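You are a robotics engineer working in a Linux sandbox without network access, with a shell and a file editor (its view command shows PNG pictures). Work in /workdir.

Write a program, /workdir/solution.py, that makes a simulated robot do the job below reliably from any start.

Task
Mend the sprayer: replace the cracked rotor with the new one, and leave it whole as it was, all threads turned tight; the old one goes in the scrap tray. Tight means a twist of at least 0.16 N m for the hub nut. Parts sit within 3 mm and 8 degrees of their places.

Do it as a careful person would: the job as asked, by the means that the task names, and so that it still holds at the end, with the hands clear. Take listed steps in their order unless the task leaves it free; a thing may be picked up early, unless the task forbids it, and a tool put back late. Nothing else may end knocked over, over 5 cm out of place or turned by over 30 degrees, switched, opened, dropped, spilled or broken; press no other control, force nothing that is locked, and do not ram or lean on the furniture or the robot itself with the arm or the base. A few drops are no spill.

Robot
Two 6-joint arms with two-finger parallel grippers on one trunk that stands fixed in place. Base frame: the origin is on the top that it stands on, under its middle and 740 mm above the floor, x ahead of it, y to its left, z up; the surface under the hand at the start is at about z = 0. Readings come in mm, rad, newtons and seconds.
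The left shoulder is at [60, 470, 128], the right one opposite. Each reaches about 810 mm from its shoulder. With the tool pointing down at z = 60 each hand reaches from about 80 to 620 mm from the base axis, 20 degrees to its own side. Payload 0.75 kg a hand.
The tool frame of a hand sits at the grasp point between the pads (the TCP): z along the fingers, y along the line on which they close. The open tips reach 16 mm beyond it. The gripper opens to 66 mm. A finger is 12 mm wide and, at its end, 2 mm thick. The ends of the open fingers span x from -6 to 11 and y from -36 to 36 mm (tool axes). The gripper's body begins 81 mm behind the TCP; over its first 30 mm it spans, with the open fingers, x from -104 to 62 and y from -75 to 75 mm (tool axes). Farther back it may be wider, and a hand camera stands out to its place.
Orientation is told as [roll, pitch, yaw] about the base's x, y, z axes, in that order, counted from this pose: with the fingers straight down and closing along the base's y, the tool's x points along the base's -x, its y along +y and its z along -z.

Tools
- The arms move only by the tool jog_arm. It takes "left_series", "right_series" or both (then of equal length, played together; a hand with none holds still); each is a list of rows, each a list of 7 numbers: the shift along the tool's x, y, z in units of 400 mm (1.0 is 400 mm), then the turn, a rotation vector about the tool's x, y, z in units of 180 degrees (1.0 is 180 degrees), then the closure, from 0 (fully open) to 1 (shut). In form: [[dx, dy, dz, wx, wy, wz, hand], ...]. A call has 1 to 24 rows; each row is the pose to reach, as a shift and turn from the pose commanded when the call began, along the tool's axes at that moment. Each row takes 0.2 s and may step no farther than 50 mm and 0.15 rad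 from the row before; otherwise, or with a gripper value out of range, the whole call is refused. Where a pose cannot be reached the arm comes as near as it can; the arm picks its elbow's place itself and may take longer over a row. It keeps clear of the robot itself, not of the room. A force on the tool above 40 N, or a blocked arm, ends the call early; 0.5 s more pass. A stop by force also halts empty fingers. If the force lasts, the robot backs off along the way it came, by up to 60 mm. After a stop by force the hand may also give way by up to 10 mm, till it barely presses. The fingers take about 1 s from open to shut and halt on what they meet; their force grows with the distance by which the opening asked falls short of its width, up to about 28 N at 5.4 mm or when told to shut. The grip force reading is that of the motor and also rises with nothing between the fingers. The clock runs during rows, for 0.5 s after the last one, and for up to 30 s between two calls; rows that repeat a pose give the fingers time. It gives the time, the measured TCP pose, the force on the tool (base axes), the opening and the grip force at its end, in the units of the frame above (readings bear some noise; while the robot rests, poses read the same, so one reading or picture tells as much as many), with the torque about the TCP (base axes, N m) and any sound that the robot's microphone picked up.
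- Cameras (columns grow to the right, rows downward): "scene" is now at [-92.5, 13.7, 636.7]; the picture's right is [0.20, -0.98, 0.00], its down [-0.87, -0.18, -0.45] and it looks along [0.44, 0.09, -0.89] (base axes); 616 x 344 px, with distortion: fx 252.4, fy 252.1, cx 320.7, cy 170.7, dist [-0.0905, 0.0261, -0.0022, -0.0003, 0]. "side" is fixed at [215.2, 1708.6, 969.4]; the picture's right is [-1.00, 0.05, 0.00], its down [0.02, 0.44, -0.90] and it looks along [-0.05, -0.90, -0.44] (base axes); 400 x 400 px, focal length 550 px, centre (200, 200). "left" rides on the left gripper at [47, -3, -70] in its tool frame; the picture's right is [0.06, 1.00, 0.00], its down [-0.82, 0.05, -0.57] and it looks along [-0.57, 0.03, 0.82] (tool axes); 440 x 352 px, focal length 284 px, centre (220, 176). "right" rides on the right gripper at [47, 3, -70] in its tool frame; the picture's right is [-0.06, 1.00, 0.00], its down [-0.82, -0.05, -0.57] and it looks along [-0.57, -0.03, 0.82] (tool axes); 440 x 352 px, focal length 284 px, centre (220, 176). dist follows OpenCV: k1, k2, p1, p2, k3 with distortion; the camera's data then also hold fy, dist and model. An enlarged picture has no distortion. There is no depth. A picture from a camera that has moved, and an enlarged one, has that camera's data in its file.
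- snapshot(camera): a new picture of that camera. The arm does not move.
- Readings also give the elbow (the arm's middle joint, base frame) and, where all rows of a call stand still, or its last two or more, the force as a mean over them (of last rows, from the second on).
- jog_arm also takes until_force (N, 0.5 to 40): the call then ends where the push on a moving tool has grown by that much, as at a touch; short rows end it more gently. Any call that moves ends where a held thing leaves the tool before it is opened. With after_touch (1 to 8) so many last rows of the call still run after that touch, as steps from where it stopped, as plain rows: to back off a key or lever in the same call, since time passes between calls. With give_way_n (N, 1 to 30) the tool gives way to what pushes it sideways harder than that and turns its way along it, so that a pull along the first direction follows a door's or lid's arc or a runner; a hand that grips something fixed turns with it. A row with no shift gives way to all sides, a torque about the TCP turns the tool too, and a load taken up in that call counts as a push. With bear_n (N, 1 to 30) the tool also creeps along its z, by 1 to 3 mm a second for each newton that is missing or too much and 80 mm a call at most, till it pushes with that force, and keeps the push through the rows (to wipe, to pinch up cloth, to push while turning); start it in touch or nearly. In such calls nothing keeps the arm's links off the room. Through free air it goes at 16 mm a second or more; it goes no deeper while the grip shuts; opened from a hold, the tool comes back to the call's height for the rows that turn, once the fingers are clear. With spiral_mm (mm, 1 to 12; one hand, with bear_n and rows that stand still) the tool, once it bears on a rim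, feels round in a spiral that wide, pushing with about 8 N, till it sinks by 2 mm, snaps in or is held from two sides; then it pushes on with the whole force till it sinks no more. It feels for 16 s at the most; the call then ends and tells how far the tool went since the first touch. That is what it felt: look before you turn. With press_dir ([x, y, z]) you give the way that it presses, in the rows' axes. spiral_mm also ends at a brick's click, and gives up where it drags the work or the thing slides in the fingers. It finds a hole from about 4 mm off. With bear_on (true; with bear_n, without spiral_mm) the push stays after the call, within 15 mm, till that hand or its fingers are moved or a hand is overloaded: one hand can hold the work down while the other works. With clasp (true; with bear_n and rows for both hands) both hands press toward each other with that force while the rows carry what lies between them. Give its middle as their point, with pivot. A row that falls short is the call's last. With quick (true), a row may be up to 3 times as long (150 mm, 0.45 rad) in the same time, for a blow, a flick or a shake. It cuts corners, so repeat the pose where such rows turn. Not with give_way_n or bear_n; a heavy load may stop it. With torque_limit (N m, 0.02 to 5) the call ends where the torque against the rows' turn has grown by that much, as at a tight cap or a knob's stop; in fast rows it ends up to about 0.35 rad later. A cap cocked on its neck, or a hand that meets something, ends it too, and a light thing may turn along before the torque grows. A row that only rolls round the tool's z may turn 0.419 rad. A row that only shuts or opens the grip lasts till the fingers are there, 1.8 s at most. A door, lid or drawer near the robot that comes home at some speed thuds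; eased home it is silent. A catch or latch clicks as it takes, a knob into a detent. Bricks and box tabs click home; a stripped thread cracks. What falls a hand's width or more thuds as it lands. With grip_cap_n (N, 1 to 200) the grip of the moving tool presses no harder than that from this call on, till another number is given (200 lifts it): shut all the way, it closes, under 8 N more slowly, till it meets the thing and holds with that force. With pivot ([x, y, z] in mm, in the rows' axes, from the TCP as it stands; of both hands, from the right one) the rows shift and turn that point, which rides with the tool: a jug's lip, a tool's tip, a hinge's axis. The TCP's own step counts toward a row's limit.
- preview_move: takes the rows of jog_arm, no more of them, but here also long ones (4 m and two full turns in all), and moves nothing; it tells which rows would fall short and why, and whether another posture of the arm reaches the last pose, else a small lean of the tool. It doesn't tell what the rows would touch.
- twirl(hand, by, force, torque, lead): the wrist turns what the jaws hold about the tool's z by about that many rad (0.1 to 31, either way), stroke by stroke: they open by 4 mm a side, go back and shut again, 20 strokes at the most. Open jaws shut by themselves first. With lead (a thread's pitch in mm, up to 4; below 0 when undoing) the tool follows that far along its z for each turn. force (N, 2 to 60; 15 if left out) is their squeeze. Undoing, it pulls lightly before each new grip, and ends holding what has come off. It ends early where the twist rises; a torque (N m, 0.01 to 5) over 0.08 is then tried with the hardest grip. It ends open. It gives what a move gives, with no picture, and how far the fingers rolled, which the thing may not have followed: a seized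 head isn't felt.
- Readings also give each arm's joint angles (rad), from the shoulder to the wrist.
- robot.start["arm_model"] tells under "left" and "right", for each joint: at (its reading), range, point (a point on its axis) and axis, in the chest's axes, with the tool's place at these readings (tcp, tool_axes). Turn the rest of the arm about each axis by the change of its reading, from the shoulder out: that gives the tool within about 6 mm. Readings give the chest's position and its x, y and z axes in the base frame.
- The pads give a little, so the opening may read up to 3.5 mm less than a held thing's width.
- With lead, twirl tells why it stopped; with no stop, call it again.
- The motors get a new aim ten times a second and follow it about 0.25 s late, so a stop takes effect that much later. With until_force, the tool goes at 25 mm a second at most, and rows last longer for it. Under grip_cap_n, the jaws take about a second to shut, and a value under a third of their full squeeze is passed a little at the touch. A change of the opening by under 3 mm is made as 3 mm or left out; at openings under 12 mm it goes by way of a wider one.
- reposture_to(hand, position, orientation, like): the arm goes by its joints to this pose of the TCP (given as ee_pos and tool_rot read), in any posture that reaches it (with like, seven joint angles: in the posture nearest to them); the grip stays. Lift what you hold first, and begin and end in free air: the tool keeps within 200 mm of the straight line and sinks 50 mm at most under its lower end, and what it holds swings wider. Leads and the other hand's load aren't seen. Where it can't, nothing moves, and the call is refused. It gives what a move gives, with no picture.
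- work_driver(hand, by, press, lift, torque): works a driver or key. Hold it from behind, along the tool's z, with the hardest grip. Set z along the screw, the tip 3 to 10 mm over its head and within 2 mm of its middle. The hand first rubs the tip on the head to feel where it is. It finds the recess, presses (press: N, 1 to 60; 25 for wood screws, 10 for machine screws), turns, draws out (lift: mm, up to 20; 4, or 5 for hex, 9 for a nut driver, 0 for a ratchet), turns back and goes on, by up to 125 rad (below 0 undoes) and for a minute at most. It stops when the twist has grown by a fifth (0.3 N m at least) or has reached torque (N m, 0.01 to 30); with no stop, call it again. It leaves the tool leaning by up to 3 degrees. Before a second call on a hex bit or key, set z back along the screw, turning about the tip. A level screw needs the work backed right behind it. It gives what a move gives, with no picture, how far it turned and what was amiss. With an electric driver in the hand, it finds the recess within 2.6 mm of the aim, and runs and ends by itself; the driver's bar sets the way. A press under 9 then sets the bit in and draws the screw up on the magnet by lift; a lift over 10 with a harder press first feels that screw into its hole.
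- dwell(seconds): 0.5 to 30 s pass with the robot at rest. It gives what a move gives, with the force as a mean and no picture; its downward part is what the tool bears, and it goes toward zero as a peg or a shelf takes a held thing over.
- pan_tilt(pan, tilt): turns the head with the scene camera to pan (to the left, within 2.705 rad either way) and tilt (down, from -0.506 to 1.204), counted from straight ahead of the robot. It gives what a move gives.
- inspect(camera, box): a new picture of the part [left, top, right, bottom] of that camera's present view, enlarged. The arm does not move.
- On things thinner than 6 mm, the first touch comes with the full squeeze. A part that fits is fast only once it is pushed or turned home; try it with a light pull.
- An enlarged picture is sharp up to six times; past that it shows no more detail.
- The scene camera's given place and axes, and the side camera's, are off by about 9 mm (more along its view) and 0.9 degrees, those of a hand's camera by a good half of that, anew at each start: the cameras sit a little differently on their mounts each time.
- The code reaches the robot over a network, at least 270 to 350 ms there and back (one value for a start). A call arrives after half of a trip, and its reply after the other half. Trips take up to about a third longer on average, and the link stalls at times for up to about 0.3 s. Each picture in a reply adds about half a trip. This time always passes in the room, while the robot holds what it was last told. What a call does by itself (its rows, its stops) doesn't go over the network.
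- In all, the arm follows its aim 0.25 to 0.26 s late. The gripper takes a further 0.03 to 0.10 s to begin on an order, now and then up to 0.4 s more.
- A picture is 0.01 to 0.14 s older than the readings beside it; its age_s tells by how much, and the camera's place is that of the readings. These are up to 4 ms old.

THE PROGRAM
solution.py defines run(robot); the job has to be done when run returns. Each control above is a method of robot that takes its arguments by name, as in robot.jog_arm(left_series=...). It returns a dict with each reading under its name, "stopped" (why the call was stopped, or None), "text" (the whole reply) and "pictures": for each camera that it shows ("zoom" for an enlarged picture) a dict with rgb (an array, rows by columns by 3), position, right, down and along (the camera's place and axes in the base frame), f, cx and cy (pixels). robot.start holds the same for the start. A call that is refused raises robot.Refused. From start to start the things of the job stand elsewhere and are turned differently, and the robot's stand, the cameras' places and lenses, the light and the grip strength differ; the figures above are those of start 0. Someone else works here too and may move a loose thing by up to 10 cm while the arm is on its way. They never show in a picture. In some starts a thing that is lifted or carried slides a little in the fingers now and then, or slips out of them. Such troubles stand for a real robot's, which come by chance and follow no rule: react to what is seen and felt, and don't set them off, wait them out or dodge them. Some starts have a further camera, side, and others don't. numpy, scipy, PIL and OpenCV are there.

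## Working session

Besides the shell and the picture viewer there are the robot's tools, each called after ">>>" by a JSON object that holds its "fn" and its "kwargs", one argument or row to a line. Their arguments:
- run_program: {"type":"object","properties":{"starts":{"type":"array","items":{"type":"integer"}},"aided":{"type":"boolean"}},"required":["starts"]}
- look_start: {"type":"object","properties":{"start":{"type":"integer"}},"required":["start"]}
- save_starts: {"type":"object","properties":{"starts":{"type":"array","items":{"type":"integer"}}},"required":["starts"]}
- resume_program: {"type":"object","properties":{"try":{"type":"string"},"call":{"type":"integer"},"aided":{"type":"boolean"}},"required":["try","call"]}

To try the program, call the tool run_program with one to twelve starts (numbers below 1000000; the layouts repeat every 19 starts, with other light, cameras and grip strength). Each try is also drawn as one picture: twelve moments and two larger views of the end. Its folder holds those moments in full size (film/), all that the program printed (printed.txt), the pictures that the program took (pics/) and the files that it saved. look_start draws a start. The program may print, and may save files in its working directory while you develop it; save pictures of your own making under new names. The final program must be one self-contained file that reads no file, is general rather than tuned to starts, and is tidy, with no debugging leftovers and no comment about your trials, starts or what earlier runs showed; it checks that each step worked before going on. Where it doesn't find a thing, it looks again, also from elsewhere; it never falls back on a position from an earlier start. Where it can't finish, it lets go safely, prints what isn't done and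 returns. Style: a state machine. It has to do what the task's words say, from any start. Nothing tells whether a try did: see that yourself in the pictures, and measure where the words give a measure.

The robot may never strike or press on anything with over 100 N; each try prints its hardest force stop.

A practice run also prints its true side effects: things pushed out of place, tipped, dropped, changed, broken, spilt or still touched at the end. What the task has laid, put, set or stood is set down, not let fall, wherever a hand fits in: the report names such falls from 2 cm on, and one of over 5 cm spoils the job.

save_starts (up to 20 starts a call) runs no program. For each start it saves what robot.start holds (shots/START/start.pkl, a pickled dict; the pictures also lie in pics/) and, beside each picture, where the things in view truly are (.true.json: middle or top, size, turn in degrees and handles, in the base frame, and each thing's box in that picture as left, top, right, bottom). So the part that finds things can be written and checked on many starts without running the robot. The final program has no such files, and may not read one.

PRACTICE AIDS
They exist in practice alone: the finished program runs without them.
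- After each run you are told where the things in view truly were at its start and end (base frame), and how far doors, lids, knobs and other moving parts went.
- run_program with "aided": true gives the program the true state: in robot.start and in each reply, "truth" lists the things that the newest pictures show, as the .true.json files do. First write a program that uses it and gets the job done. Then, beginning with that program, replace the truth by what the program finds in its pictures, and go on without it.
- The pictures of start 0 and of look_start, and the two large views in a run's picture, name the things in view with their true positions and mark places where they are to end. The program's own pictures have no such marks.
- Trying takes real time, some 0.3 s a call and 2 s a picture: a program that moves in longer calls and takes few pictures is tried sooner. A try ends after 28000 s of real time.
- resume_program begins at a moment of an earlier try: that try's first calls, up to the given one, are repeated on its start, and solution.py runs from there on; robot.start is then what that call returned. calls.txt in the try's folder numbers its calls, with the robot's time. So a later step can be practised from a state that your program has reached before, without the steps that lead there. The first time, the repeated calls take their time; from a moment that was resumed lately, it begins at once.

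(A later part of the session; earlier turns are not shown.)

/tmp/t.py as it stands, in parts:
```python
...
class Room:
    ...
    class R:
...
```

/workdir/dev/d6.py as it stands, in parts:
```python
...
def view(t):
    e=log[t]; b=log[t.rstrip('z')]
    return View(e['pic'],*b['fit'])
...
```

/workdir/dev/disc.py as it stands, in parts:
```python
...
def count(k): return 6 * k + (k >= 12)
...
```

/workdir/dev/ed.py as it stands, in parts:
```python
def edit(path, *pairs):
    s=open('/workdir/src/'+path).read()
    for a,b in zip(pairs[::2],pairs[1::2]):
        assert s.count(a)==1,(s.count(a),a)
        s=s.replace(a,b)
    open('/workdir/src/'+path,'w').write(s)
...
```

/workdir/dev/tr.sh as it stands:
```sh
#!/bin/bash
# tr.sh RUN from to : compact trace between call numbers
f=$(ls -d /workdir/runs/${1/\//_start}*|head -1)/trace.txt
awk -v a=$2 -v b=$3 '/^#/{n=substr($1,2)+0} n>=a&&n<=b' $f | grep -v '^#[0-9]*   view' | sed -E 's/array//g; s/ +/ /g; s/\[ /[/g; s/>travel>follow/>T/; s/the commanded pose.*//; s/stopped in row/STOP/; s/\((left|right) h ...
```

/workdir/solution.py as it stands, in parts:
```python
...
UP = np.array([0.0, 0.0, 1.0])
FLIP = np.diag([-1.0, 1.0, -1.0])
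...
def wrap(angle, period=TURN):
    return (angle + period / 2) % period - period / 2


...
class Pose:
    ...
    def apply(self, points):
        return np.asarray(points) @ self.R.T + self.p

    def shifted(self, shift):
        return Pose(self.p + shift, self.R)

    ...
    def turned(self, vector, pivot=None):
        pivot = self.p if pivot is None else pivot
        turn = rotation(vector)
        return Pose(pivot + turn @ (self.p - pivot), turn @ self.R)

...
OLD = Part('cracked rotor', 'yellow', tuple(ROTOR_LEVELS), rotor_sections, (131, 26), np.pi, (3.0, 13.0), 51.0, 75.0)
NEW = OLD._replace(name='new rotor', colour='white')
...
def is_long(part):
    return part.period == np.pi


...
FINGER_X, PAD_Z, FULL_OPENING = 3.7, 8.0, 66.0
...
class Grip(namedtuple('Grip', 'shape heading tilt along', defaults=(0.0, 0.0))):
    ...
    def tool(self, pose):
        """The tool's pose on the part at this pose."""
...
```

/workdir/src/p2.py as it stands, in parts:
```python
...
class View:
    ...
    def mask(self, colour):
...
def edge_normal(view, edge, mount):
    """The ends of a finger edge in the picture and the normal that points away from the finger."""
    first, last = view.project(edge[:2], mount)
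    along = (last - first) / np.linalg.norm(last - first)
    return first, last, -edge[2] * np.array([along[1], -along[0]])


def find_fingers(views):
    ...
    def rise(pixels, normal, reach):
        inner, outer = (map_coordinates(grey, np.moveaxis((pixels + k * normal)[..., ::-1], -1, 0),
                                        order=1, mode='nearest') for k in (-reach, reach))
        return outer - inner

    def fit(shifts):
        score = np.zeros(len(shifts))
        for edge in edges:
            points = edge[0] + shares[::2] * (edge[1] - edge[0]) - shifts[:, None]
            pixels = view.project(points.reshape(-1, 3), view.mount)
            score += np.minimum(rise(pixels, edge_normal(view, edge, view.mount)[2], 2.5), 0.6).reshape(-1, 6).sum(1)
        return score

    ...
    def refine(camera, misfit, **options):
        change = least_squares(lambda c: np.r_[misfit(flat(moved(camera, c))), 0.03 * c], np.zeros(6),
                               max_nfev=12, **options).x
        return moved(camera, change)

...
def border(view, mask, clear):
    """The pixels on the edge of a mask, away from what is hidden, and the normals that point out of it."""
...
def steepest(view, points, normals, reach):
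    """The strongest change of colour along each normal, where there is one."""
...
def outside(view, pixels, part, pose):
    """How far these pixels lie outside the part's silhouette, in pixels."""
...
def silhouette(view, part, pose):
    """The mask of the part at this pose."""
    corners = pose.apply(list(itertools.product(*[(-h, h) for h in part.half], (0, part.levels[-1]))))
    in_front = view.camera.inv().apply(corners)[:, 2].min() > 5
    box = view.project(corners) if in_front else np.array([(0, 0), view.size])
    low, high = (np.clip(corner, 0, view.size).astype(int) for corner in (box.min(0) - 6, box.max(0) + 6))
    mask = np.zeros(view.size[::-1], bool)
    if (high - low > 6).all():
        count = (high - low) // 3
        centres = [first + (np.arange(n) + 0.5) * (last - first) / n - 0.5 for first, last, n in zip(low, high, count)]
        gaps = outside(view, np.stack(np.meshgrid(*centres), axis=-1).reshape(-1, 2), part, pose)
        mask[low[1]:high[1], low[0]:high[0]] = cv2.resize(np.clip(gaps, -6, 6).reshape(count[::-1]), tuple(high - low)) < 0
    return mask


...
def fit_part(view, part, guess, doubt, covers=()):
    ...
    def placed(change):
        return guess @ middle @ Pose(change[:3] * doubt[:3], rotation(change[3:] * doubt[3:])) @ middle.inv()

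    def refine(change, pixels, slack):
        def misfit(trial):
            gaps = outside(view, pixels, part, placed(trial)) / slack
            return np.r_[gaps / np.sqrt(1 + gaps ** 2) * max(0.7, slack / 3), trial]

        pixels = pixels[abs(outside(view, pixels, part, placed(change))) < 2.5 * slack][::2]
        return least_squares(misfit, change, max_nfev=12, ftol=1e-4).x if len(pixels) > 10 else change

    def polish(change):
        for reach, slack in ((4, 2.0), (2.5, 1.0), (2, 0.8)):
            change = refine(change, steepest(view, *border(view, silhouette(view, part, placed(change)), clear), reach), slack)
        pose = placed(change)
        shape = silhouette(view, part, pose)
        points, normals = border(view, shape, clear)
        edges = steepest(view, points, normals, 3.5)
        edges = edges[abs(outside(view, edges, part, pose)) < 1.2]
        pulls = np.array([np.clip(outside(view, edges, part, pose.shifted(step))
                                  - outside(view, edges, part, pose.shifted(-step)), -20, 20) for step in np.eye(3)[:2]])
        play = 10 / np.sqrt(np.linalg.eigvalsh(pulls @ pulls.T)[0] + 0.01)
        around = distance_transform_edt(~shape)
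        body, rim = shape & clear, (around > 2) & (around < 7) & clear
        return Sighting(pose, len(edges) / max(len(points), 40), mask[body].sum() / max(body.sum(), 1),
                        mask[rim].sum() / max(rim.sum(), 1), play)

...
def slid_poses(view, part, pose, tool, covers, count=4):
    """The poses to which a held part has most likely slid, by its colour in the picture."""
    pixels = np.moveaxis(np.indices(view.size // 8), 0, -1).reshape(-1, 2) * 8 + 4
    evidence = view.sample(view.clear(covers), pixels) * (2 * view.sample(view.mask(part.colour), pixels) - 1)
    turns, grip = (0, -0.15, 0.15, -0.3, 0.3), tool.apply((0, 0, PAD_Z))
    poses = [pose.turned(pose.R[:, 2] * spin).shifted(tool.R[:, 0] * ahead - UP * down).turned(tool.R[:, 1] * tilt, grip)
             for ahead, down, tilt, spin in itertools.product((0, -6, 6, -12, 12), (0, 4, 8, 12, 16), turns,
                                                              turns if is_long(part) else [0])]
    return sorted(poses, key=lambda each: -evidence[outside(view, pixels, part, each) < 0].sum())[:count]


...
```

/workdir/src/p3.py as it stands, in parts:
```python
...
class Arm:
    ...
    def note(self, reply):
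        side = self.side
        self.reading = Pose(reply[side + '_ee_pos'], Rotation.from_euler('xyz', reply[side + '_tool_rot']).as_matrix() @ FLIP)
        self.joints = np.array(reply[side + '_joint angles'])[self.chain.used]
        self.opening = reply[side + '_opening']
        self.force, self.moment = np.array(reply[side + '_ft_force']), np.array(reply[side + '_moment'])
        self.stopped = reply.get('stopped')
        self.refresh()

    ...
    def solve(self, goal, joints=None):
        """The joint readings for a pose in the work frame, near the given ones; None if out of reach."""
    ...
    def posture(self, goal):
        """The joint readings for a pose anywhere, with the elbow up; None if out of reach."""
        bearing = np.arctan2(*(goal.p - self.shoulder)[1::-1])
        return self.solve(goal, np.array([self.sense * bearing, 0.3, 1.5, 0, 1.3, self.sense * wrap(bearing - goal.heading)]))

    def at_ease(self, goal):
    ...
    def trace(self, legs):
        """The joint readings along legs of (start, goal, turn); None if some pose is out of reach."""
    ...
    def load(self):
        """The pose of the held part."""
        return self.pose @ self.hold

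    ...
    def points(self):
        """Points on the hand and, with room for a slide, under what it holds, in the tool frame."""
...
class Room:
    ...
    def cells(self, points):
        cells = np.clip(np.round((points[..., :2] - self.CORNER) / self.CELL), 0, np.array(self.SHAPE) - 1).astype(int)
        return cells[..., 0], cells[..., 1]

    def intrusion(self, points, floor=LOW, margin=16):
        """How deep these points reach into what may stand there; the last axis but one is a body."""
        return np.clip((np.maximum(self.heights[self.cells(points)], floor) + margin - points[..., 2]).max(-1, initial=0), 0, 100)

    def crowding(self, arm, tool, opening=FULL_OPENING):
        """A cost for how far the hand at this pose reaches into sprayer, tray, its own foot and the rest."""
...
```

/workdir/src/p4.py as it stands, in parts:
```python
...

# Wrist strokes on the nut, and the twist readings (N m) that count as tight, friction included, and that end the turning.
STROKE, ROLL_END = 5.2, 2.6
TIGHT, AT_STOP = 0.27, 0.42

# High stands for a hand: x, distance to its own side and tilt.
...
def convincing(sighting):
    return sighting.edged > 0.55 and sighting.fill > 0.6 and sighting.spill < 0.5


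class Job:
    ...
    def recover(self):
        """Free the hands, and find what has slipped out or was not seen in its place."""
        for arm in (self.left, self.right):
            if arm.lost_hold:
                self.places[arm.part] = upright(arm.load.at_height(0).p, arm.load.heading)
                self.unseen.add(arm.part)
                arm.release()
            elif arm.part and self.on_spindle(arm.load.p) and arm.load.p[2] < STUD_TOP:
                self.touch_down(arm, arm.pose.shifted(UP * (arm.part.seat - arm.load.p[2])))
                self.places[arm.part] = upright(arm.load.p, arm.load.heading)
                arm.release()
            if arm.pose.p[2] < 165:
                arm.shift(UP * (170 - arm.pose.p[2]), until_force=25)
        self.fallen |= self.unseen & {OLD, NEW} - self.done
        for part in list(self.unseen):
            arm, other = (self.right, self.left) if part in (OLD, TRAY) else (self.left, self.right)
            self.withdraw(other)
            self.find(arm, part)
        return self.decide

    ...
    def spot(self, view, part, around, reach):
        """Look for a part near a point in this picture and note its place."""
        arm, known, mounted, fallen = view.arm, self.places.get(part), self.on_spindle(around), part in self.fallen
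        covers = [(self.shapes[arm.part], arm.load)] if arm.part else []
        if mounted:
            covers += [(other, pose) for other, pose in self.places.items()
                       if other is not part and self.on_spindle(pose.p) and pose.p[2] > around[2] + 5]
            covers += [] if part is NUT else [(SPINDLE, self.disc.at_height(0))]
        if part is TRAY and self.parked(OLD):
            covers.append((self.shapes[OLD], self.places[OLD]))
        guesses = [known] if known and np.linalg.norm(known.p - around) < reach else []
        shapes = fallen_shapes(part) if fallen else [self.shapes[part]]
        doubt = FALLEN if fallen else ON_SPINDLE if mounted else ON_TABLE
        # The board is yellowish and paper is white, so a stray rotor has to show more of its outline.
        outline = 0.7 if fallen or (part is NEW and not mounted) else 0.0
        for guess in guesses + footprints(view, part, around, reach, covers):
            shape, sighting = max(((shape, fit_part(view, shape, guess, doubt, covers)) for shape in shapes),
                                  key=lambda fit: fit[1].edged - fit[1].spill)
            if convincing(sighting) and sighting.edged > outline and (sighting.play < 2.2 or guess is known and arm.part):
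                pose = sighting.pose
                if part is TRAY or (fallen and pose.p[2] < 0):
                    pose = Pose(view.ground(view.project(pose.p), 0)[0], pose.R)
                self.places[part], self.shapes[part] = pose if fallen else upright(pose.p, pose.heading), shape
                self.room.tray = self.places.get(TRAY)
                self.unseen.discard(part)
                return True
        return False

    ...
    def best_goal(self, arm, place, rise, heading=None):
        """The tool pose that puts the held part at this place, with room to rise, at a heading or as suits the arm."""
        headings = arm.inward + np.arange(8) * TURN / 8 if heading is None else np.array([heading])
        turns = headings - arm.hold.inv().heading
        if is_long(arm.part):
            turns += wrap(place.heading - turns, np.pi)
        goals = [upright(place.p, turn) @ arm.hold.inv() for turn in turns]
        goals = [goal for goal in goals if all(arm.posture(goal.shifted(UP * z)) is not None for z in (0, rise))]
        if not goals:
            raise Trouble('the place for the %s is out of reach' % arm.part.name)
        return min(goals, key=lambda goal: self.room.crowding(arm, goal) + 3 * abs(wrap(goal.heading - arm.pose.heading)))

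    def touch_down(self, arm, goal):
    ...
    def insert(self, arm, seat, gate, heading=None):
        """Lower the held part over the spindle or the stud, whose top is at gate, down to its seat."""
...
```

>>> {"fn": "run_program", "kwargs": {
  "starts": [111,117,118,119,120,121,122,123,124,125,126,127],
  "aided": true
}}

```text
start 111: the program ran to its end; ended at 626 s after 365 calls; force stops 0; side effects: none; picture: runs/030_start111/film.png
truly, at the start (base frame, mm): new rotor middle [88.0, 242.0, 11.0], turned 25.0 degrees; thrust ring middle [198.0, 50.0, 103.0], turned -90.0 degrees; hub nut middle [198.0, 50.0, 123.0], turned -90.0 degrees; cracked rotor middle [198.0, 50.0, 86.0], turned -90.0 degrees; leaflet middle [481.0, 93.0, 133.0], turned -92.0 degrees; scrap tray middle [83.0, -260.0, 18.0], turned -20.0 degrees
truly, at the end (base frame, mm): new rotor middle [198.0, 49.0, 86.0], turned 89.0 degrees; thrust ring middle [198.0, 51.0, 103.0], turned -91.0 degrees; hub nut middle [198.0, 50.0, 123.0], turned -58.0 degrees; cracked rotor middle [80.0, -256.0, 15.0], turned -21.0 degrees; wash scrap tray top [83.0, -260.0, 4.0], turned -20.0 degrees; scrap tray middle [83.0, -260.0, 18.0], turned -20.0 degrees; leaflet middle [481.0, 93.0, 133.0], turned -92.0 degrees
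The hub nut is on its seat, tightened to a reading of 0.54 N m.
The sprayer is mended.

start 117: the program ran to its end; ended at 635 s after 352 calls; force stops 0; side effects: none; picture: runs/030_start117/film.png
truly, at the start (base frame, mm): new rotor middle [271.0, 228.0, 11.0], turned 3.0 degrees; thrust ring middle [298.0, 50.0, 103.0], turned -90.0 degrees; hub nut middle [298.0, 50.0, 123.0], turned -90.0 degrees; cracked rotor middle [298.0, 50.0, 86.0], turned -90.0 degrees; scrap tray middle [289.0, -256.0, 18.0], turned 15.0 degrees; leaflet middle [563.0, 152.0, 133.0], turned -95.0 degrees
truly, at the end (base frame, mm): new rotor middle [299.0, 51.0, 86.0], turned 90.0 degrees; thrust ring middle [298.0, 51.0, 103.0], turned 0.0 degrees; hub nut middle [298.0, 50.0, 123.0], turned -59.0 degrees; cracked rotor middle [294.0, -256.0, 15.0], turned -165.0 degrees; wash scrap tray top [289.0, -256.0, 4.0], turned 15.0 degrees; scrap tray middle [289.0, -256.0, 18.0], turned 15.0 degrees
The hub nut is on its seat, tightened to a reading of 0.50 N m.
The sprayer is mended.

start 118: the program ran to its end; ended at 616 s after 347 calls; force stops 0; side effects: none; picture: runs/030_start118/film.png
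truly, at the start (base frame, mm): new rotor middle [68.0, 253.0, 11.0], turned 53.0 degrees; thrust ring middle [198.0, 50.0, 103.0], turned -90.0 degrees; hub nut middle [198.0, 50.0, 123.0], turned -90.0 degrees; cracked rotor middle [198.0, 50.0, 86.0], turned -90.0 degrees; wash scrap tray top [119.0, -221.0, 4.0], turned 1.0 degrees; leaflet middle [509.0, 124.0, 133.0], turned -94.0 degrees; scrap tray middle [119.0, -221.0, 18.0], turned 1.0 degrees
truly, at the end (base frame, mm): new rotor middle [197.0, 50.0, 86.0], turned 90.0 degrees; thrust ring middle [199.0, 50.0, 103.0], turned -90.0 degrees; hub nut middle [198.0, 50.0, 123.0], turned 86.0 degrees; cracked rotor middle [123.0, -221.0, 15.0], turned -179.0 degrees; wash scrap tray top [119.0, -221.0, 4.0], turned 1.0 degrees; scrap tray middle [119.0, -221.0, 18.0], turned 1.0 degrees; leaflet middle [509.0, 124.0, 133.0], turned -94.0 degrees
The hub nut is on its seat, tightened to a reading of 0.52 N m.
The sprayer is mended.

start 119: the program ran to its end; ended at 647 s after 375 calls; force stops 0; side effects: none; picture: runs/030_start119/film.png
truly, at the start (base frame, mm): new rotor middle [225.0, 367.0, 11.0], turned 66.0 degrees; thrust ring middle [298.0, 50.0, 103.0], turned -90.0 degrees; hub nut middle [298.0, 50.0, 123.0], turned -90.0 degrees; cracked rotor middle [298.0, 50.0, 86.0], turned -90.0 degrees; wash scrap tray top [318.0, -241.0, 4.0], turned 14.0 degrees; scrap tray middle [318.0, -241.0, 18.0], turned 14.0 degrees; leaflet middle [599.0, 161.0, 133.0], turned -94.0 degrees; long chime bar middle [8.0, -90.0, 3.0], turned -95.0 degrees
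truly, at the end (base frame, mm): new rotor middle [297.0, 50.0, 86.0], turned 89.0 degrees; thrust ring middle [297.0, 50.0, 103.0], turned -97.0 degrees; hub nut middle [298.0, 50.0, 123.0], turned 83.0 degrees; cracked rotor middle [313.0, -245.0, 15.0], turned -166.0 degrees; wash scrap tray top [318.0, -241.0, 4.0], turned 14.0 degrees; scrap tray middle [318.0, -241.0, 18.0], turned 14.0 degrees
The hub nut is on its seat, tightened to a reading of 0.48 N m.
The sprayer is mended.

start 120: the program ran to its end; ended at 631 s after 369 calls; force stops 0; side effects: none; picture: runs/030_start120/film.png
truly, at the start (base frame, mm): new rotor middle [264.0, 307.0, 11.0], turned -119.0 degrees; thrust ring middle [298.0, 50.0, 103.0], turned -90.0 degrees; hub nut middle [298.0, 50.0, 123.0], turned -90.0 degrees; cracked rotor middle [298.0, 50.0, 86.0], turned -90.0 degrees; wash scrap tray top [329.0, -302.0, 4.0], turned 8.0 degrees; leaflet middle [520.0, 156.0, 133.0], turned -81.0 degrees; scrap tray middle [329.0, -302.0, 18.0], turned 8.0 degrees; long chime bar middle [8.0, -90.0, 3.0], turned -95.0 degrees
truly, at the end (base frame, mm): new rotor middle [298.0, 50.0, 86.0], turned -90.0 degrees; thrust ring middle [298.0, 50.0, 103.0], turned -90.0 degrees; hub nut middle [298.0, 50.0, 123.0], turned -56.0 degrees; cracked rotor middle [326.0, -305.0, 15.0], turned -172.0 degrees; wash scrap tray top [329.0, -302.0, 4.0], turned 8.0 degrees; scrap tray middle [329.0, -302.0, 18.0], turned 8.0 degrees; leaflet middle [520.0, 156.0, 133.0], turned -81.0 degrees
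The hub nut is on its seat, tightened to a reading of 0.48 N m.
The sprayer is mended.

start 121: the program ran to its end; ended at 654 s after 354 calls; force stops 0; side effects: none; picture: runs/030_start121/film.png
truly, at the start (base frame, mm): new rotor middle [180.0, 338.0, 11.0], turned -174.0 degrees; thrust ring middle [248.0, 50.0, 103.0], turned -90.0 degrees; hub nut middle [248.0, 50.0, 123.0], turned -90.0 degrees; cracked rotor middle [248.0, 50.0, 86.0], turned -90.0 degrees; leaflet middle [563.0, 66.0, 133.0], turned -88.0 degrees; scrap tray middle [187.0, -236.0, 18.0], turned -5.0 degrees
truly, at the end (base frame, mm): new rotor middle [247.0, 49.0, 86.0], turned -90.0 degrees; thrust ring middle [249.0, 50.0, 103.0], turned -90.0 degrees; hub nut middle [248.0, 50.0, 123.0], turned 123.0 degrees; cracked rotor middle [194.0, -238.0, 15.0], turned -5.0 degrees; wash scrap tray top [187.0, -236.0, 4.0], turned -5.0 degrees; scrap tray middle [187.0, -236.0, 18.0], turned -5.0 degrees
The hub nut is on its seat, tightened to a reading of 0.63 N m.
The sprayer is mended.

start 122: the program ran to its end; ended at 686 s after 392 calls; force stops 0; side effects: none; picture: runs/030_start122/film.png
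truly, at the start (base frame, mm): new rotor middle [253.0, 338.0, 11.0], turned -107.0 degrees; thrust ring middle [398.0, 50.0, 103.0], turned -90.0 degrees; hub nut middle [398.0, 50.0, 123.0], turned -90.0 degrees; cracked rotor middle [398.0, 50.0, 86.0], turned -90.0 degrees; wash scrap tray top [512.0, -235.0, 4.0], turned 1.0 degrees; long chime bar middle [108.0, -90.0, 3.0], turned -95.0 degrees; short chime bar middle [48.0, 130.0, 3.0], turned -79.0 degrees; scrap tray middle [512.0, -235.0, 18.0], turned 1.0 degrees; leaflet middle [658.0, 121.0, 133.0], turned -88.0 degrees
truly, at the end (base frame, mm): new rotor middle [399.0, 50.0, 86.0], turned -90.0 degrees; thrust ring middle [398.0, 50.0, 103.0], turned -90.0 degrees; hub nut middle [398.0, 50.0, 123.0], turned -59.0 degrees; cracked rotor middle [514.0, -231.0, 15.0], turned -179.0 degrees; wash scrap tray top [512.0, -235.0, 4.0], turned 1.0 degrees; long chime bar middle [108.0, -90.0, 3.0], turned -95.0 degrees; short chime bar middle [48.0, 130.0, 3.0], turned -79.0 degrees; scrap tray middle [512.0, -235.0, 18.0], turned 1.0 degrees
The hub nut is on its seat, tightened to a reading of 0.48 N m.
The sprayer is mended.

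start 123: the program ran to its end; ended at 650 s after 365 calls; force stops 0; side effects: none; picture: runs/030_start123/film.png
truly, at the start (base frame, mm): new rotor middle [389.0, 226.0, 11.0], turned 169.0 degrees; thrust ring middle [398.0, 50.0, 103.0], turned -90.0 degrees; hub nut middle [398.0, 50.0, 123.0], turned -90.0 degrees; cracked rotor middle [398.0, 50.0, 86.0], turned -90.0 degrees; wash scrap tray top [469.0, -293.0, 4.0], turned 5.0 degrees; long chime bar middle [108.0, -90.0, 3.0], turned -95.0 degrees; short chime bar middle [48.0, 130.0, 3.0], turned -79.0 degrees; scrap tray middle [469.0, -293.0, 18.0], turned 5.0 degrees
truly, at the end (base frame, mm): new rotor middle [398.0, 51.0, 86.0], turned 90.0 degrees; thrust ring middle [398.0, 51.0, 103.0], turned -90.0 degrees; hub nut middle [398.0, 50.0, 123.0], turned -60.0 degrees; cracked rotor middle [464.0, -294.0, 15.0], turned -175.0 degrees; wash scrap tray top [469.0, -293.0, 4.0], turned 5.0 degrees; scrap tray middle [469.0, -293.0, 18.0], turned 5.0 degrees; long chime bar middle [108.0, -90.0, 3.0], turned -95.0 degrees; short chime bar middle [48.0, 130.0, 3.0], turned -79.0 degrees
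The hub nut is on its seat, tightened to a reading of 0.72 N m.
The sprayer is mended.

start 124: the program ran to its end; ended at 640 s after 376 calls; force stops 0; side effects: none; picture: runs/030_start124/film.png
truly, at the start (base frame, mm): new rotor middle [45.0, 274.0, 11.0], turned -136.0 degrees; hub nut middle [198.0, 0.0, 123.0], turned -90.0 degrees; cracked rotor middle [198.0, 0.0, 86.0], turned -90.0 degrees; leaflet middle [458.0, 115.0, 133.0], turned -101.0 degrees; scrap tray middle [186.0, -228.0, 18.0], turned 6.0 degrees
truly, at the end (base frame, mm): new rotor middle [199.0, -1.0, 86.0], turned -90.0 degrees; thrust ring middle [198.0, 0.0, 103.0], turned -46.0 degrees; hub nut middle [198.0, 0.0, 123.0], turned 123.0 degrees; cracked rotor middle [190.0, -228.0, 15.0], turned -175.0 degrees; wash scrap tray top [186.0, -228.0, 4.0], turned 6.0 degrees; scrap tray middle [186.0, -228.0, 18.0], turned 6.0 degrees; leaflet middle [458.0, 115.0, 133.0], turned -101.0 degrees
The hub nut is on its seat, tightened to a reading of 0.63 N m.
The sprayer is mended.

start 125: the program ran to its end; ended at 703 s after 396 calls; force stops 0; side effects: none; picture: runs/030_start125/film.png
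truly, at the start (base frame, mm): new rotor middle [203.0, 312.0, 11.0], turned 20.0 degrees; thrust ring middle [198.0, 50.0, 103.0], turned -90.0 degrees; hub nut middle [198.0, 50.0, 123.0], turned -90.0 degrees; cracked rotor middle [198.0, 50.0, 86.0], turned -90.0 degrees; wash scrap tray top [59.0, -233.0, 4.0], turned -7.0 degrees; leaflet middle [508.0, 55.0, 133.0], turned -92.0 degrees; scrap tray middle [59.0, -233.0, 18.0], turned -7.0 degrees
truly, at the end (base frame, mm): new rotor middle [197.0, 50.0, 86.0], turned 89.0 degrees; thrust ring middle [198.0, 49.0, 103.0], turned -98.0 degrees; hub nut middle [198.0, 50.0, 123.0], turned -1.0 degrees; cracked rotor middle [56.0, -236.0, 15.0], turned -6.0 degrees; wash scrap tray top [59.0, -233.0, 4.0], turned -7.0 degrees; scrap tray middle [59.0, -233.0, 18.0], turned -7.0 degrees
scrap_old_rotor: the cracked rotor slipped out of the right hand
The hub nut is on its seat, tightened to a reading of 0.54 N m.
The sprayer is mended.

start 126: the program ran to its end; ended at 670 s after 400 calls; force stops 1, the hardest at 40 N; side effects: none; picture: runs/030_start126/film.png
truly, at the start (base frame, mm): new rotor middle [237.0, 333.0, 11.0], turned -157.0 degrees; thrust ring middle [148.0, 50.0, 103.0], turned -90.0 degrees; hub nut middle [148.0, 50.0, 123.0], turned -90.0 degrees; cracked rotor middle [148.0, 50.0, 86.0], turned -90.0 degrees; wash scrap tray top [126.0, -237.0, 4.0], turned 10.0 degrees; leaflet middle [436.0, -37.0, 133.0], turned -88.0 degrees; scrap tray middle [126.0, -237.0, 18.0], turned 10.0 degrees
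truly, at the end (base frame, mm): new rotor middle [148.0, 51.0, 86.0], turned -90.0 degrees; thrust ring middle [148.0, 51.0, 103.0], turned -90.0 degrees; hub nut middle [148.0, 50.0, 123.0], turned 3.0 degrees; cracked rotor middle [126.0, -238.0, 15.0], turned -170.0 degrees; wash scrap tray top [126.0, -237.0, 4.0], turned 10.0 degrees; scrap tray middle [126.0, -237.0, 18.0], turned 10.0 degrees; leaflet middle [436.0, -37.0, 133.0], turned -88.0 degrees
The hub nut is on its seat, tightened to a reading of 0.48 N m.
The sprayer is mended.

start 127: the program ran to its end; ended at 691 s after 419 calls; force stops 0; side effects: none; picture: runs/030_start127/film.png
truly, at the start (base frame, mm): new rotor middle [241.0, 342.0, 11.0], turned -156.0 degrees; thrust ring middle [298.0, 50.0, 103.0], turned -90.0 degrees; hub nut middle [298.0, 50.0, 123.0], turned -90.0 degrees; cracked rotor middle [298.0, 50.0, 86.0], turned -90.0 degrees; scrap tray middle [199.0, -280.0, 18.0], turned -9.0 degrees; leaflet middle [566.0, 74.0, 133.0], turned -102.0 degrees; long chime bar middle [8.0, -90.0, 3.0], turned -95.0 degrees; short chime bar middle [-52.0, 130.0, 3.0], turned -79.0 degrees
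truly, at the end (base frame, mm): new rotor middle [297.0, 51.0, 86.0], turned -90.0 degrees; thrust ring middle [297.0, 50.0, 103.0], turned -89.0 degrees; hub nut middle [298.0, 50.0, 123.0], turned 122.0 degrees; cracked rotor middle [193.0, -280.0, 15.0], turned -9.0 degrees; wash scrap tray top [199.0, -280.0, 4.0], turned -9.0 degrees; scrap tray middle [199.0, -280.0, 18.0], turned -9.0 degrees
The hub nut is on its seat, tightened to a reading of 0.59 N m.
The sprayer is mended.
```

```bash
cd /workdir; n=$(grep -E "stopped in row" runs/030_start126/trace.txt | grep -v "changed by\|torque\|twist" | head -1 | awk '{print substr($1,2)}'); grep -E "stopped in row" runs/030_start126/trace.txt | sed 's/  */ /g' | cut -c1-260; dev/tr.sh 030/126 $((n-6)) $((n+6)) 200 | cut -c1-200
cat > dev/odd.py <<'EOF'
"""odd.py RUNNOS: retries and high forces"""
import sys,glob,pickle,re,numpy as np
from collections import Counter
for r in sys.argv[1:]:
  for d in sorted(glob.glob('/workdir/runs/%s_*'%r)):
    L=pickle.load(open(d+'/log.pkl','rb')); T=open(d+'/trace.txt').read().split('\n')
    grips=Counter(re.match(r' *grip (\w+)',l).group(1) for l in T if re.match(r' *grip ',l))
    finds=Counter(v['where'].split('>')[0]+'>'+v['where'].split('>')[-3] for v in L['views'] if 'find' in v['where'].split('>'))
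    ins=Counter(m['part'][:4] for m in L['moves'] if 'insert>touch_down>press' in m['where'])
    big=[(m['n'],m['where'].split('>')[0]+'>'+'>'.join(m['where'].split('>')[-2:]),int(np.linalg.norm(m['f']))) for m in L['moves'] if np.linalg.norm(m['f'])>22]
    nodisc=sum(1 for l in T if re.match(r' *disc v\d+ None',l))
    print(d.split('/')[-1],'grips',dict(grips),'finds',sum(finds.values()),'ins',''.join(map(str,ins.values())),'nodisc',nodisc,big[:3],len(big))
EOF
python3 dev/odd.py 030
```

```text
#321 521s l start_nut>insert>touch_down>press n8 bear_,press | [142.5 45.3 142.6] h71 t(-0.2 -0.3) f[-0.5 2.4 -1.2] mz-0.03 o37.3 q7 2.60 stopped in row 8 (left hand): the force on the tool passed its limit a ['stops so far: 1, the hardest at 40 N']
#383 638s l tighten_nut>roll n24 bear_,torqu | [144.1 48.9 131.8] h-121 t(0.1 -0.7) f[ 0.5 0.4 -0.3] mz-0.20 o37.3 q7 -0.76 stopped in row 17 (left hand): the torque grew by the amount asked; th ['stops so far: 1, the hardest at 40 N']
#315 513s l start_nut>settle>toward n1 | [144. 47.6 148. ] h72 t(0.5 -0.8) f[0.1 1.8 0.1] mz-0.01 o37.3 q7 2.60
#316 514s l start_nut>settle>toward n1 | [143.8 47.5 147.9] h72 t(0.5 -0.8) f[0.7 -0.3 1. ] mz0.01 o37.3 q7 2.60
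#317 515s l start_nut>settle>toward n1 | [143.7 47.5 147.8] h71 t(0.5 -0.8) f[-0.2 2.7 -1.4] mz-0.01 o37.3 q7 2.60
 disc v72 (([-0. , -0.1, -0.3]), ([-0., 0., -0.]))
 fit v72 hub nut [145.3 50. 124.5] h62 t(0.3 -0.0) edged 0.94 fill 0.98 spill 0.02 play 0.2 hold [-2.4 -0. 23.3] TRUE [149.0, 50.0, 139.0] y123.0 t1
#319 517s l start_nut>settle>toward n1 | [143.4 46.9 147.5] h71 t(0.2 -0.9) f[-0.1 1.6 0. ] mz-0.04 o37.3 q7 2.60
#320 518s l start_nut>touch_down>toward n2 until | [143.7 44.5 145.1] h71 t(-0.2 -0.2) f[0.7 -1.8 0.4] mz-0.03 o37.3 q7 2.60
#321 521s l start_nut>touch_down>press n8 bear_,press | [142.5 45.3 142.6] h71 t(-0.2 -0.3) f[-0.5 2.4 -1.2] mz-0.03 o37.3 q7 2.60 STOP 8 the force on the tool passed its limit a ['stops so far: 1, th
 disc v73 (([-0.3, 0.1, 0.1]), ([0., 0., -0.]))
 fit v73 hub nut [144.5 49.6 118.8] h64 t(0.9 -3.7) edged 0.97 fill 0.98 spill 0.01 play 0.1 hold [-4. 0.1 24. ] TRUE [148.0, 49.0, 133.0] y124.0 t5
#323 527s l start_nut>roll n23 bear_ | [145.5 47.3 140.8] h134 t(-0.5 0.2) f[-0.7 4.9 6.6] mz0.06 o37.3 q7 -2.59 ['stops so far: 1, the hardest at 40 N']
#324 530s l start_nut>pull>press n10 bear_,press | [145.4 47.2 140.8] h134 t(-0.7 -0.1) f[-0.2 2.5 -4.5] mz0.05 o37.3 q7 -2.59 ['stops so far: 1, the hardest at 40 N']
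#325 532s l start_nut>release>grip n2 | [145.4 47.4 140.9] h134 t(-0.7 -0.1) f[-0.8 0.8 -1.1] mz0.02 o56.1 q7 -2.59 ['stops so far: 1, the hardest at 40 N']
 disc v74 (([0.6, -1. , 0.1]), ([0.3, 0.5, 0. ]))
 fit v74 hub nut [145. 49.1 117.2] h127 t(-0.0 0.1) edged 0.94 fill 0.79 spill 0.00 play 0.1 TRUE [148.0, 50.0, 131.0] y-172.0 t0
#327 536s l tighten_nut>grip_nut>roll n13 | [143.8 45.6 141.3] h70 t(0.5 -0.6) f[0.7 0. 0. ] mz0.00 o56.1 q7 2.58 ['stops so far: 1, the hardest at 40 N']Traceback (most recent call last):
  File "/workdir/dev/odd.py", line 8, in <module>
    finds=Counter(v['where'].split('>')[0]+'>'+v['where'].split('>')[-3] for v in L['views'] if 'find' in v['where'].split('>'))
    self.update(iterable, **kwds)
    ~~~~~~~~~~~^^^^^^^^^^^^^^^^^^
    _count_elements(self, iterable)
    ~~~~~~~~~~~~~~~^^^^^^^^^^^^^^^^
  File "/workdir/dev/odd.py", line 8, in <genexpr>
    finds=Counter(v['where'].split('>')[0]+'>'+v['where'].split('>')[-3] for v in L['views'] if 'find' in v['where'].split('>'))
                                               ~~~~~~~~~~~~~~~~~~~~~^^^^
IndexError: list index out of range
```

```bash
cd /workdir; sed -i "s/v\['where'\].split('>')\[0\]+'>'+v\['where'\].split('>')\[-3\] for/v['where'].split('>')[0] for/" dev/odd.py; python3 dev/odd.py 030; grep -H "passed its limit" runs/0{17,20,22,23,24,25,28,29,30}_*/trace.txt | sed -E 's/ +/ /g; s/runs.//; s/.trace.txt//; s/\|.*hardest/ hardest/' | cut -c1-150
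```

```text
030_start111 grips {'thrust': 2, 'cracked': 1, 'new': 1, 'hub': 1} finds 3 ins 111 nodisc 0 [] 0
030_start117 grips {'thrust': 2, 'cracked': 1, 'new': 1, 'hub': 1} finds 3 ins 111 nodisc 0 [] 0
030_start118 grips {'thrust': 2, 'cracked': 1, 'new': 1, 'hub': 1} finds 3 ins 111 nodisc 0 [] 0
030_start119 grips {'thrust': 2, 'cracked': 1, 'new': 1, 'hub': 2} finds 3 ins 111 nodisc 0 [] 0
030_start120 grips {'thrust': 2, 'cracked': 1, 'new': 1, 'hub': 1} finds 3 ins 111 nodisc 2 [] 0
030_start121 grips {'thrust': 2, 'cracked': 1, 'new': 1, 'hub': 1} finds 3 ins 111 nodisc 0 [] 0
030_start122 grips {'thrust': 2, 'cracked': 1, 'new': 1, 'hub': 1} finds 3 ins 111 nodisc 0 [] 0
030_start123 grips {'thrust': 2, 'cracked': 1, 'new': 1, 'hub': 1} finds 3 ins 111 nodisc 0 [] 0
030_start124 grips {'thrust': 2, 'cracked': 1, 'new': 1, 'hub': 1} finds 3 ins 111 nodisc 0 [] 0
030_start125 grips {'thrust': 2, 'cracked': 2, 'new': 1, 'hub': 2} finds 6 ins 111 nodisc 0 [] 0
030_start126 grips {'thrust': 2, 'cracked': 1, 'new': 2, 'hub': 1} finds 3 ins 111 nodisc 0 [] 0
030_start127 grips {'thrust': 2, 'cracked': 1, 'new': 2, 'hub': 1} finds 3 ins 111 nodisc 0 [] 0
023_start88:#372 655s l check>travel>follow n6  hardest at 63 N']
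023_start88:#375 660s l check>travel>follow n4  hardest at 63 N']
030_start126:#321 521s l start_nut>insert>touch_down>press n8 bear_,press  hardest at 40 N']
```

```bash
cd /workdir; cat > /tmp/e7.py <<'EOF'
import sys; sys.path.insert(0,'/workdir/dev')
from ed import *
edit('p2.py',
'''        mask[low[1]:high[1], low[0]:high[0]] = cv2.resize(np.clip(gaps, -6, 6).reshape(count[::-1]), tuple(high - low)) < 0
''','''        gaps = cv2.resize(np.clip(gaps, -6, 6).reshape(count[::-1]), tuple(high - low))
        mask[low[1]:high[1], low[0]:high[0]] = gaps < 0
''',
'''            change = refine(change, steepest(view, *border(view, silhouette(view, part, placed(change)), clear), reach), slack)
''','''            outline = border(view, silhouette(view, part, placed(change)), clear)
            change = refine(change, steepest(view, *outline, reach), slack)
''',
'''        pulls = np.array([np.clip(outside(view, edges, part, pose.shifted(step))
                                  - outside(view, edges, part, pose.shifted(-step)), -20, 20) for step in np.eye(3)[:2]])
''','''        pulls = np.clip([outside(view, edges, part, pose.shifted(step))
                         - outside(view, edges, part, pose.shifted(-step)) for step in np.eye(3)[:2]], -20, 20)
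''',
'''    turns, grip = (0, -0.15, 0.15, -0.3, 0.3), tool.apply((0, 0, PAD_Z))
    poses = [pose.turned(pose.R[:, 2] * spin).shifted(tool.R[:, 0] * ahead - UP * down).turned(tool.R[:, 1] * tilt, grip)
             for ahead, down, tilt, spin in itertools.product((0, -6, 6, -12, 12), (0, 4, 8, 12, 16), turns,
                                                              turns if is_long(part) else [0])]
''','''    turns, pads = (0, -0.15, 0.15, -0.3, 0.3), tool.apply((0, 0, PAD_Z))
    slides = [tool.R[:, 0] * ahead - UP * down for ahead in (0, -6, 6, -12, 12) for down in (0, 4, 8, 12, 16)]
    poses = [pose.turned(pose.R[:, 2] * spin).shifted(slide).turned(tool.R[:, 1] * tilt, pads)
             for slide, tilt, spin in itertools.product(slides, turns, turns if is_long(part) else [0])]
''',
'''            score += np.minimum(rise(pixels, edge_normal(view, edge, view.mount)[2], 2.5), 0.6).reshape(-1, 6).sum(1)
''','''            steps = rise(pixels, edge_normal(view, edge, view.mount)[2], 2.5)
            score += np.minimum(steps, 0.6).reshape(len(shifts), -1).sum(1)
''')
edit('p3.py',
'''        self.reading = Pose(reply[side + '_ee_pos'], Rotation.from_euler('xyz', reply[side + '_tool_rot']).as_matrix() @ FLIP)
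''','''        turn = Rotation.from_euler('xyz', reply[side + '_tool_rot']).as_matrix()
        self.reading = Pose(reply[side + '_ee_pos'], turn @ FLIP)
''',
'''        return self.solve(goal, np.array([self.sense * bearing, 0.3, 1.5, 0, 1.3, self.sense * wrap(bearing - goal.heading)]))
''','''        swing, roll = self.sense * bearing, self.sense * wrap(bearing - goal.heading)
        return self.solve(goal, np.array([swing, 0.3, 1.5, 0, 1.3, roll]))
''',
'''        return np.clip((np.maximum(self.heights[self.cells(points)], floor) + margin - points[..., 2]).max(-1, initial=0), 0, 100)
''','''        depths = np.maximum(self.heights[self.cells(points)], floor) + margin - points[..., 2]
        return np.clip(depths.max(-1, initial=0), 0, 100)
''')
edit('p4.py',
'''# Wrist strokes on the nut, and the twist readings (N m) that count as tight, friction included, and that end the turning.
STROKE, ROLL_END = 5.2, 2.6
TIGHT, AT_STOP = 0.27, 0.42
''','''# A stroke of the wrist on the nut, and the last joint's reading at its ends.
STROKE, ROLL_END = 5.2, 2.6

# The twist readings (N m, joint friction included) that count as tight and that end the turning.
TIGHT, AT_STOP = 0.27, 0.42
''',
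'''            if convincing(sighting) and sighting.edged > outline and (sighting.play < 2.2 or guess is known and arm.part):
''','''            placed = sighting.play < 2.2 or (guess is known and arm.part)
            if convincing(sighting) and placed and sighting.edged > outline:
''',
'''        return min(goals, key=lambda goal: self.room.crowding(arm, goal) + 3 * abs(wrap(goal.heading - arm.pose.heading)))
''','''        now = arm.pose.heading
        return min(goals, key=lambda goal: self.room.crowding(arm, goal) + 3 * abs(wrap(goal.heading - now)))
''',
'''        self.fallen |= self.unseen & {OLD, NEW} - self.done
''','''        self.fallen |= self.unseen & ({OLD, NEW} - self.done)
''')
EOF
python3 /tmp/e7.py; ./build.sh final; awk 'length>120 {print FILENAME":"FNR": "length}' solution.py; python3 -m pyflakes solution.py 2>&1 | head; wc -l solution.py; cp -r src src_v31
```

```text
python3.13: No module named pyflakes
1677 solution.py
```

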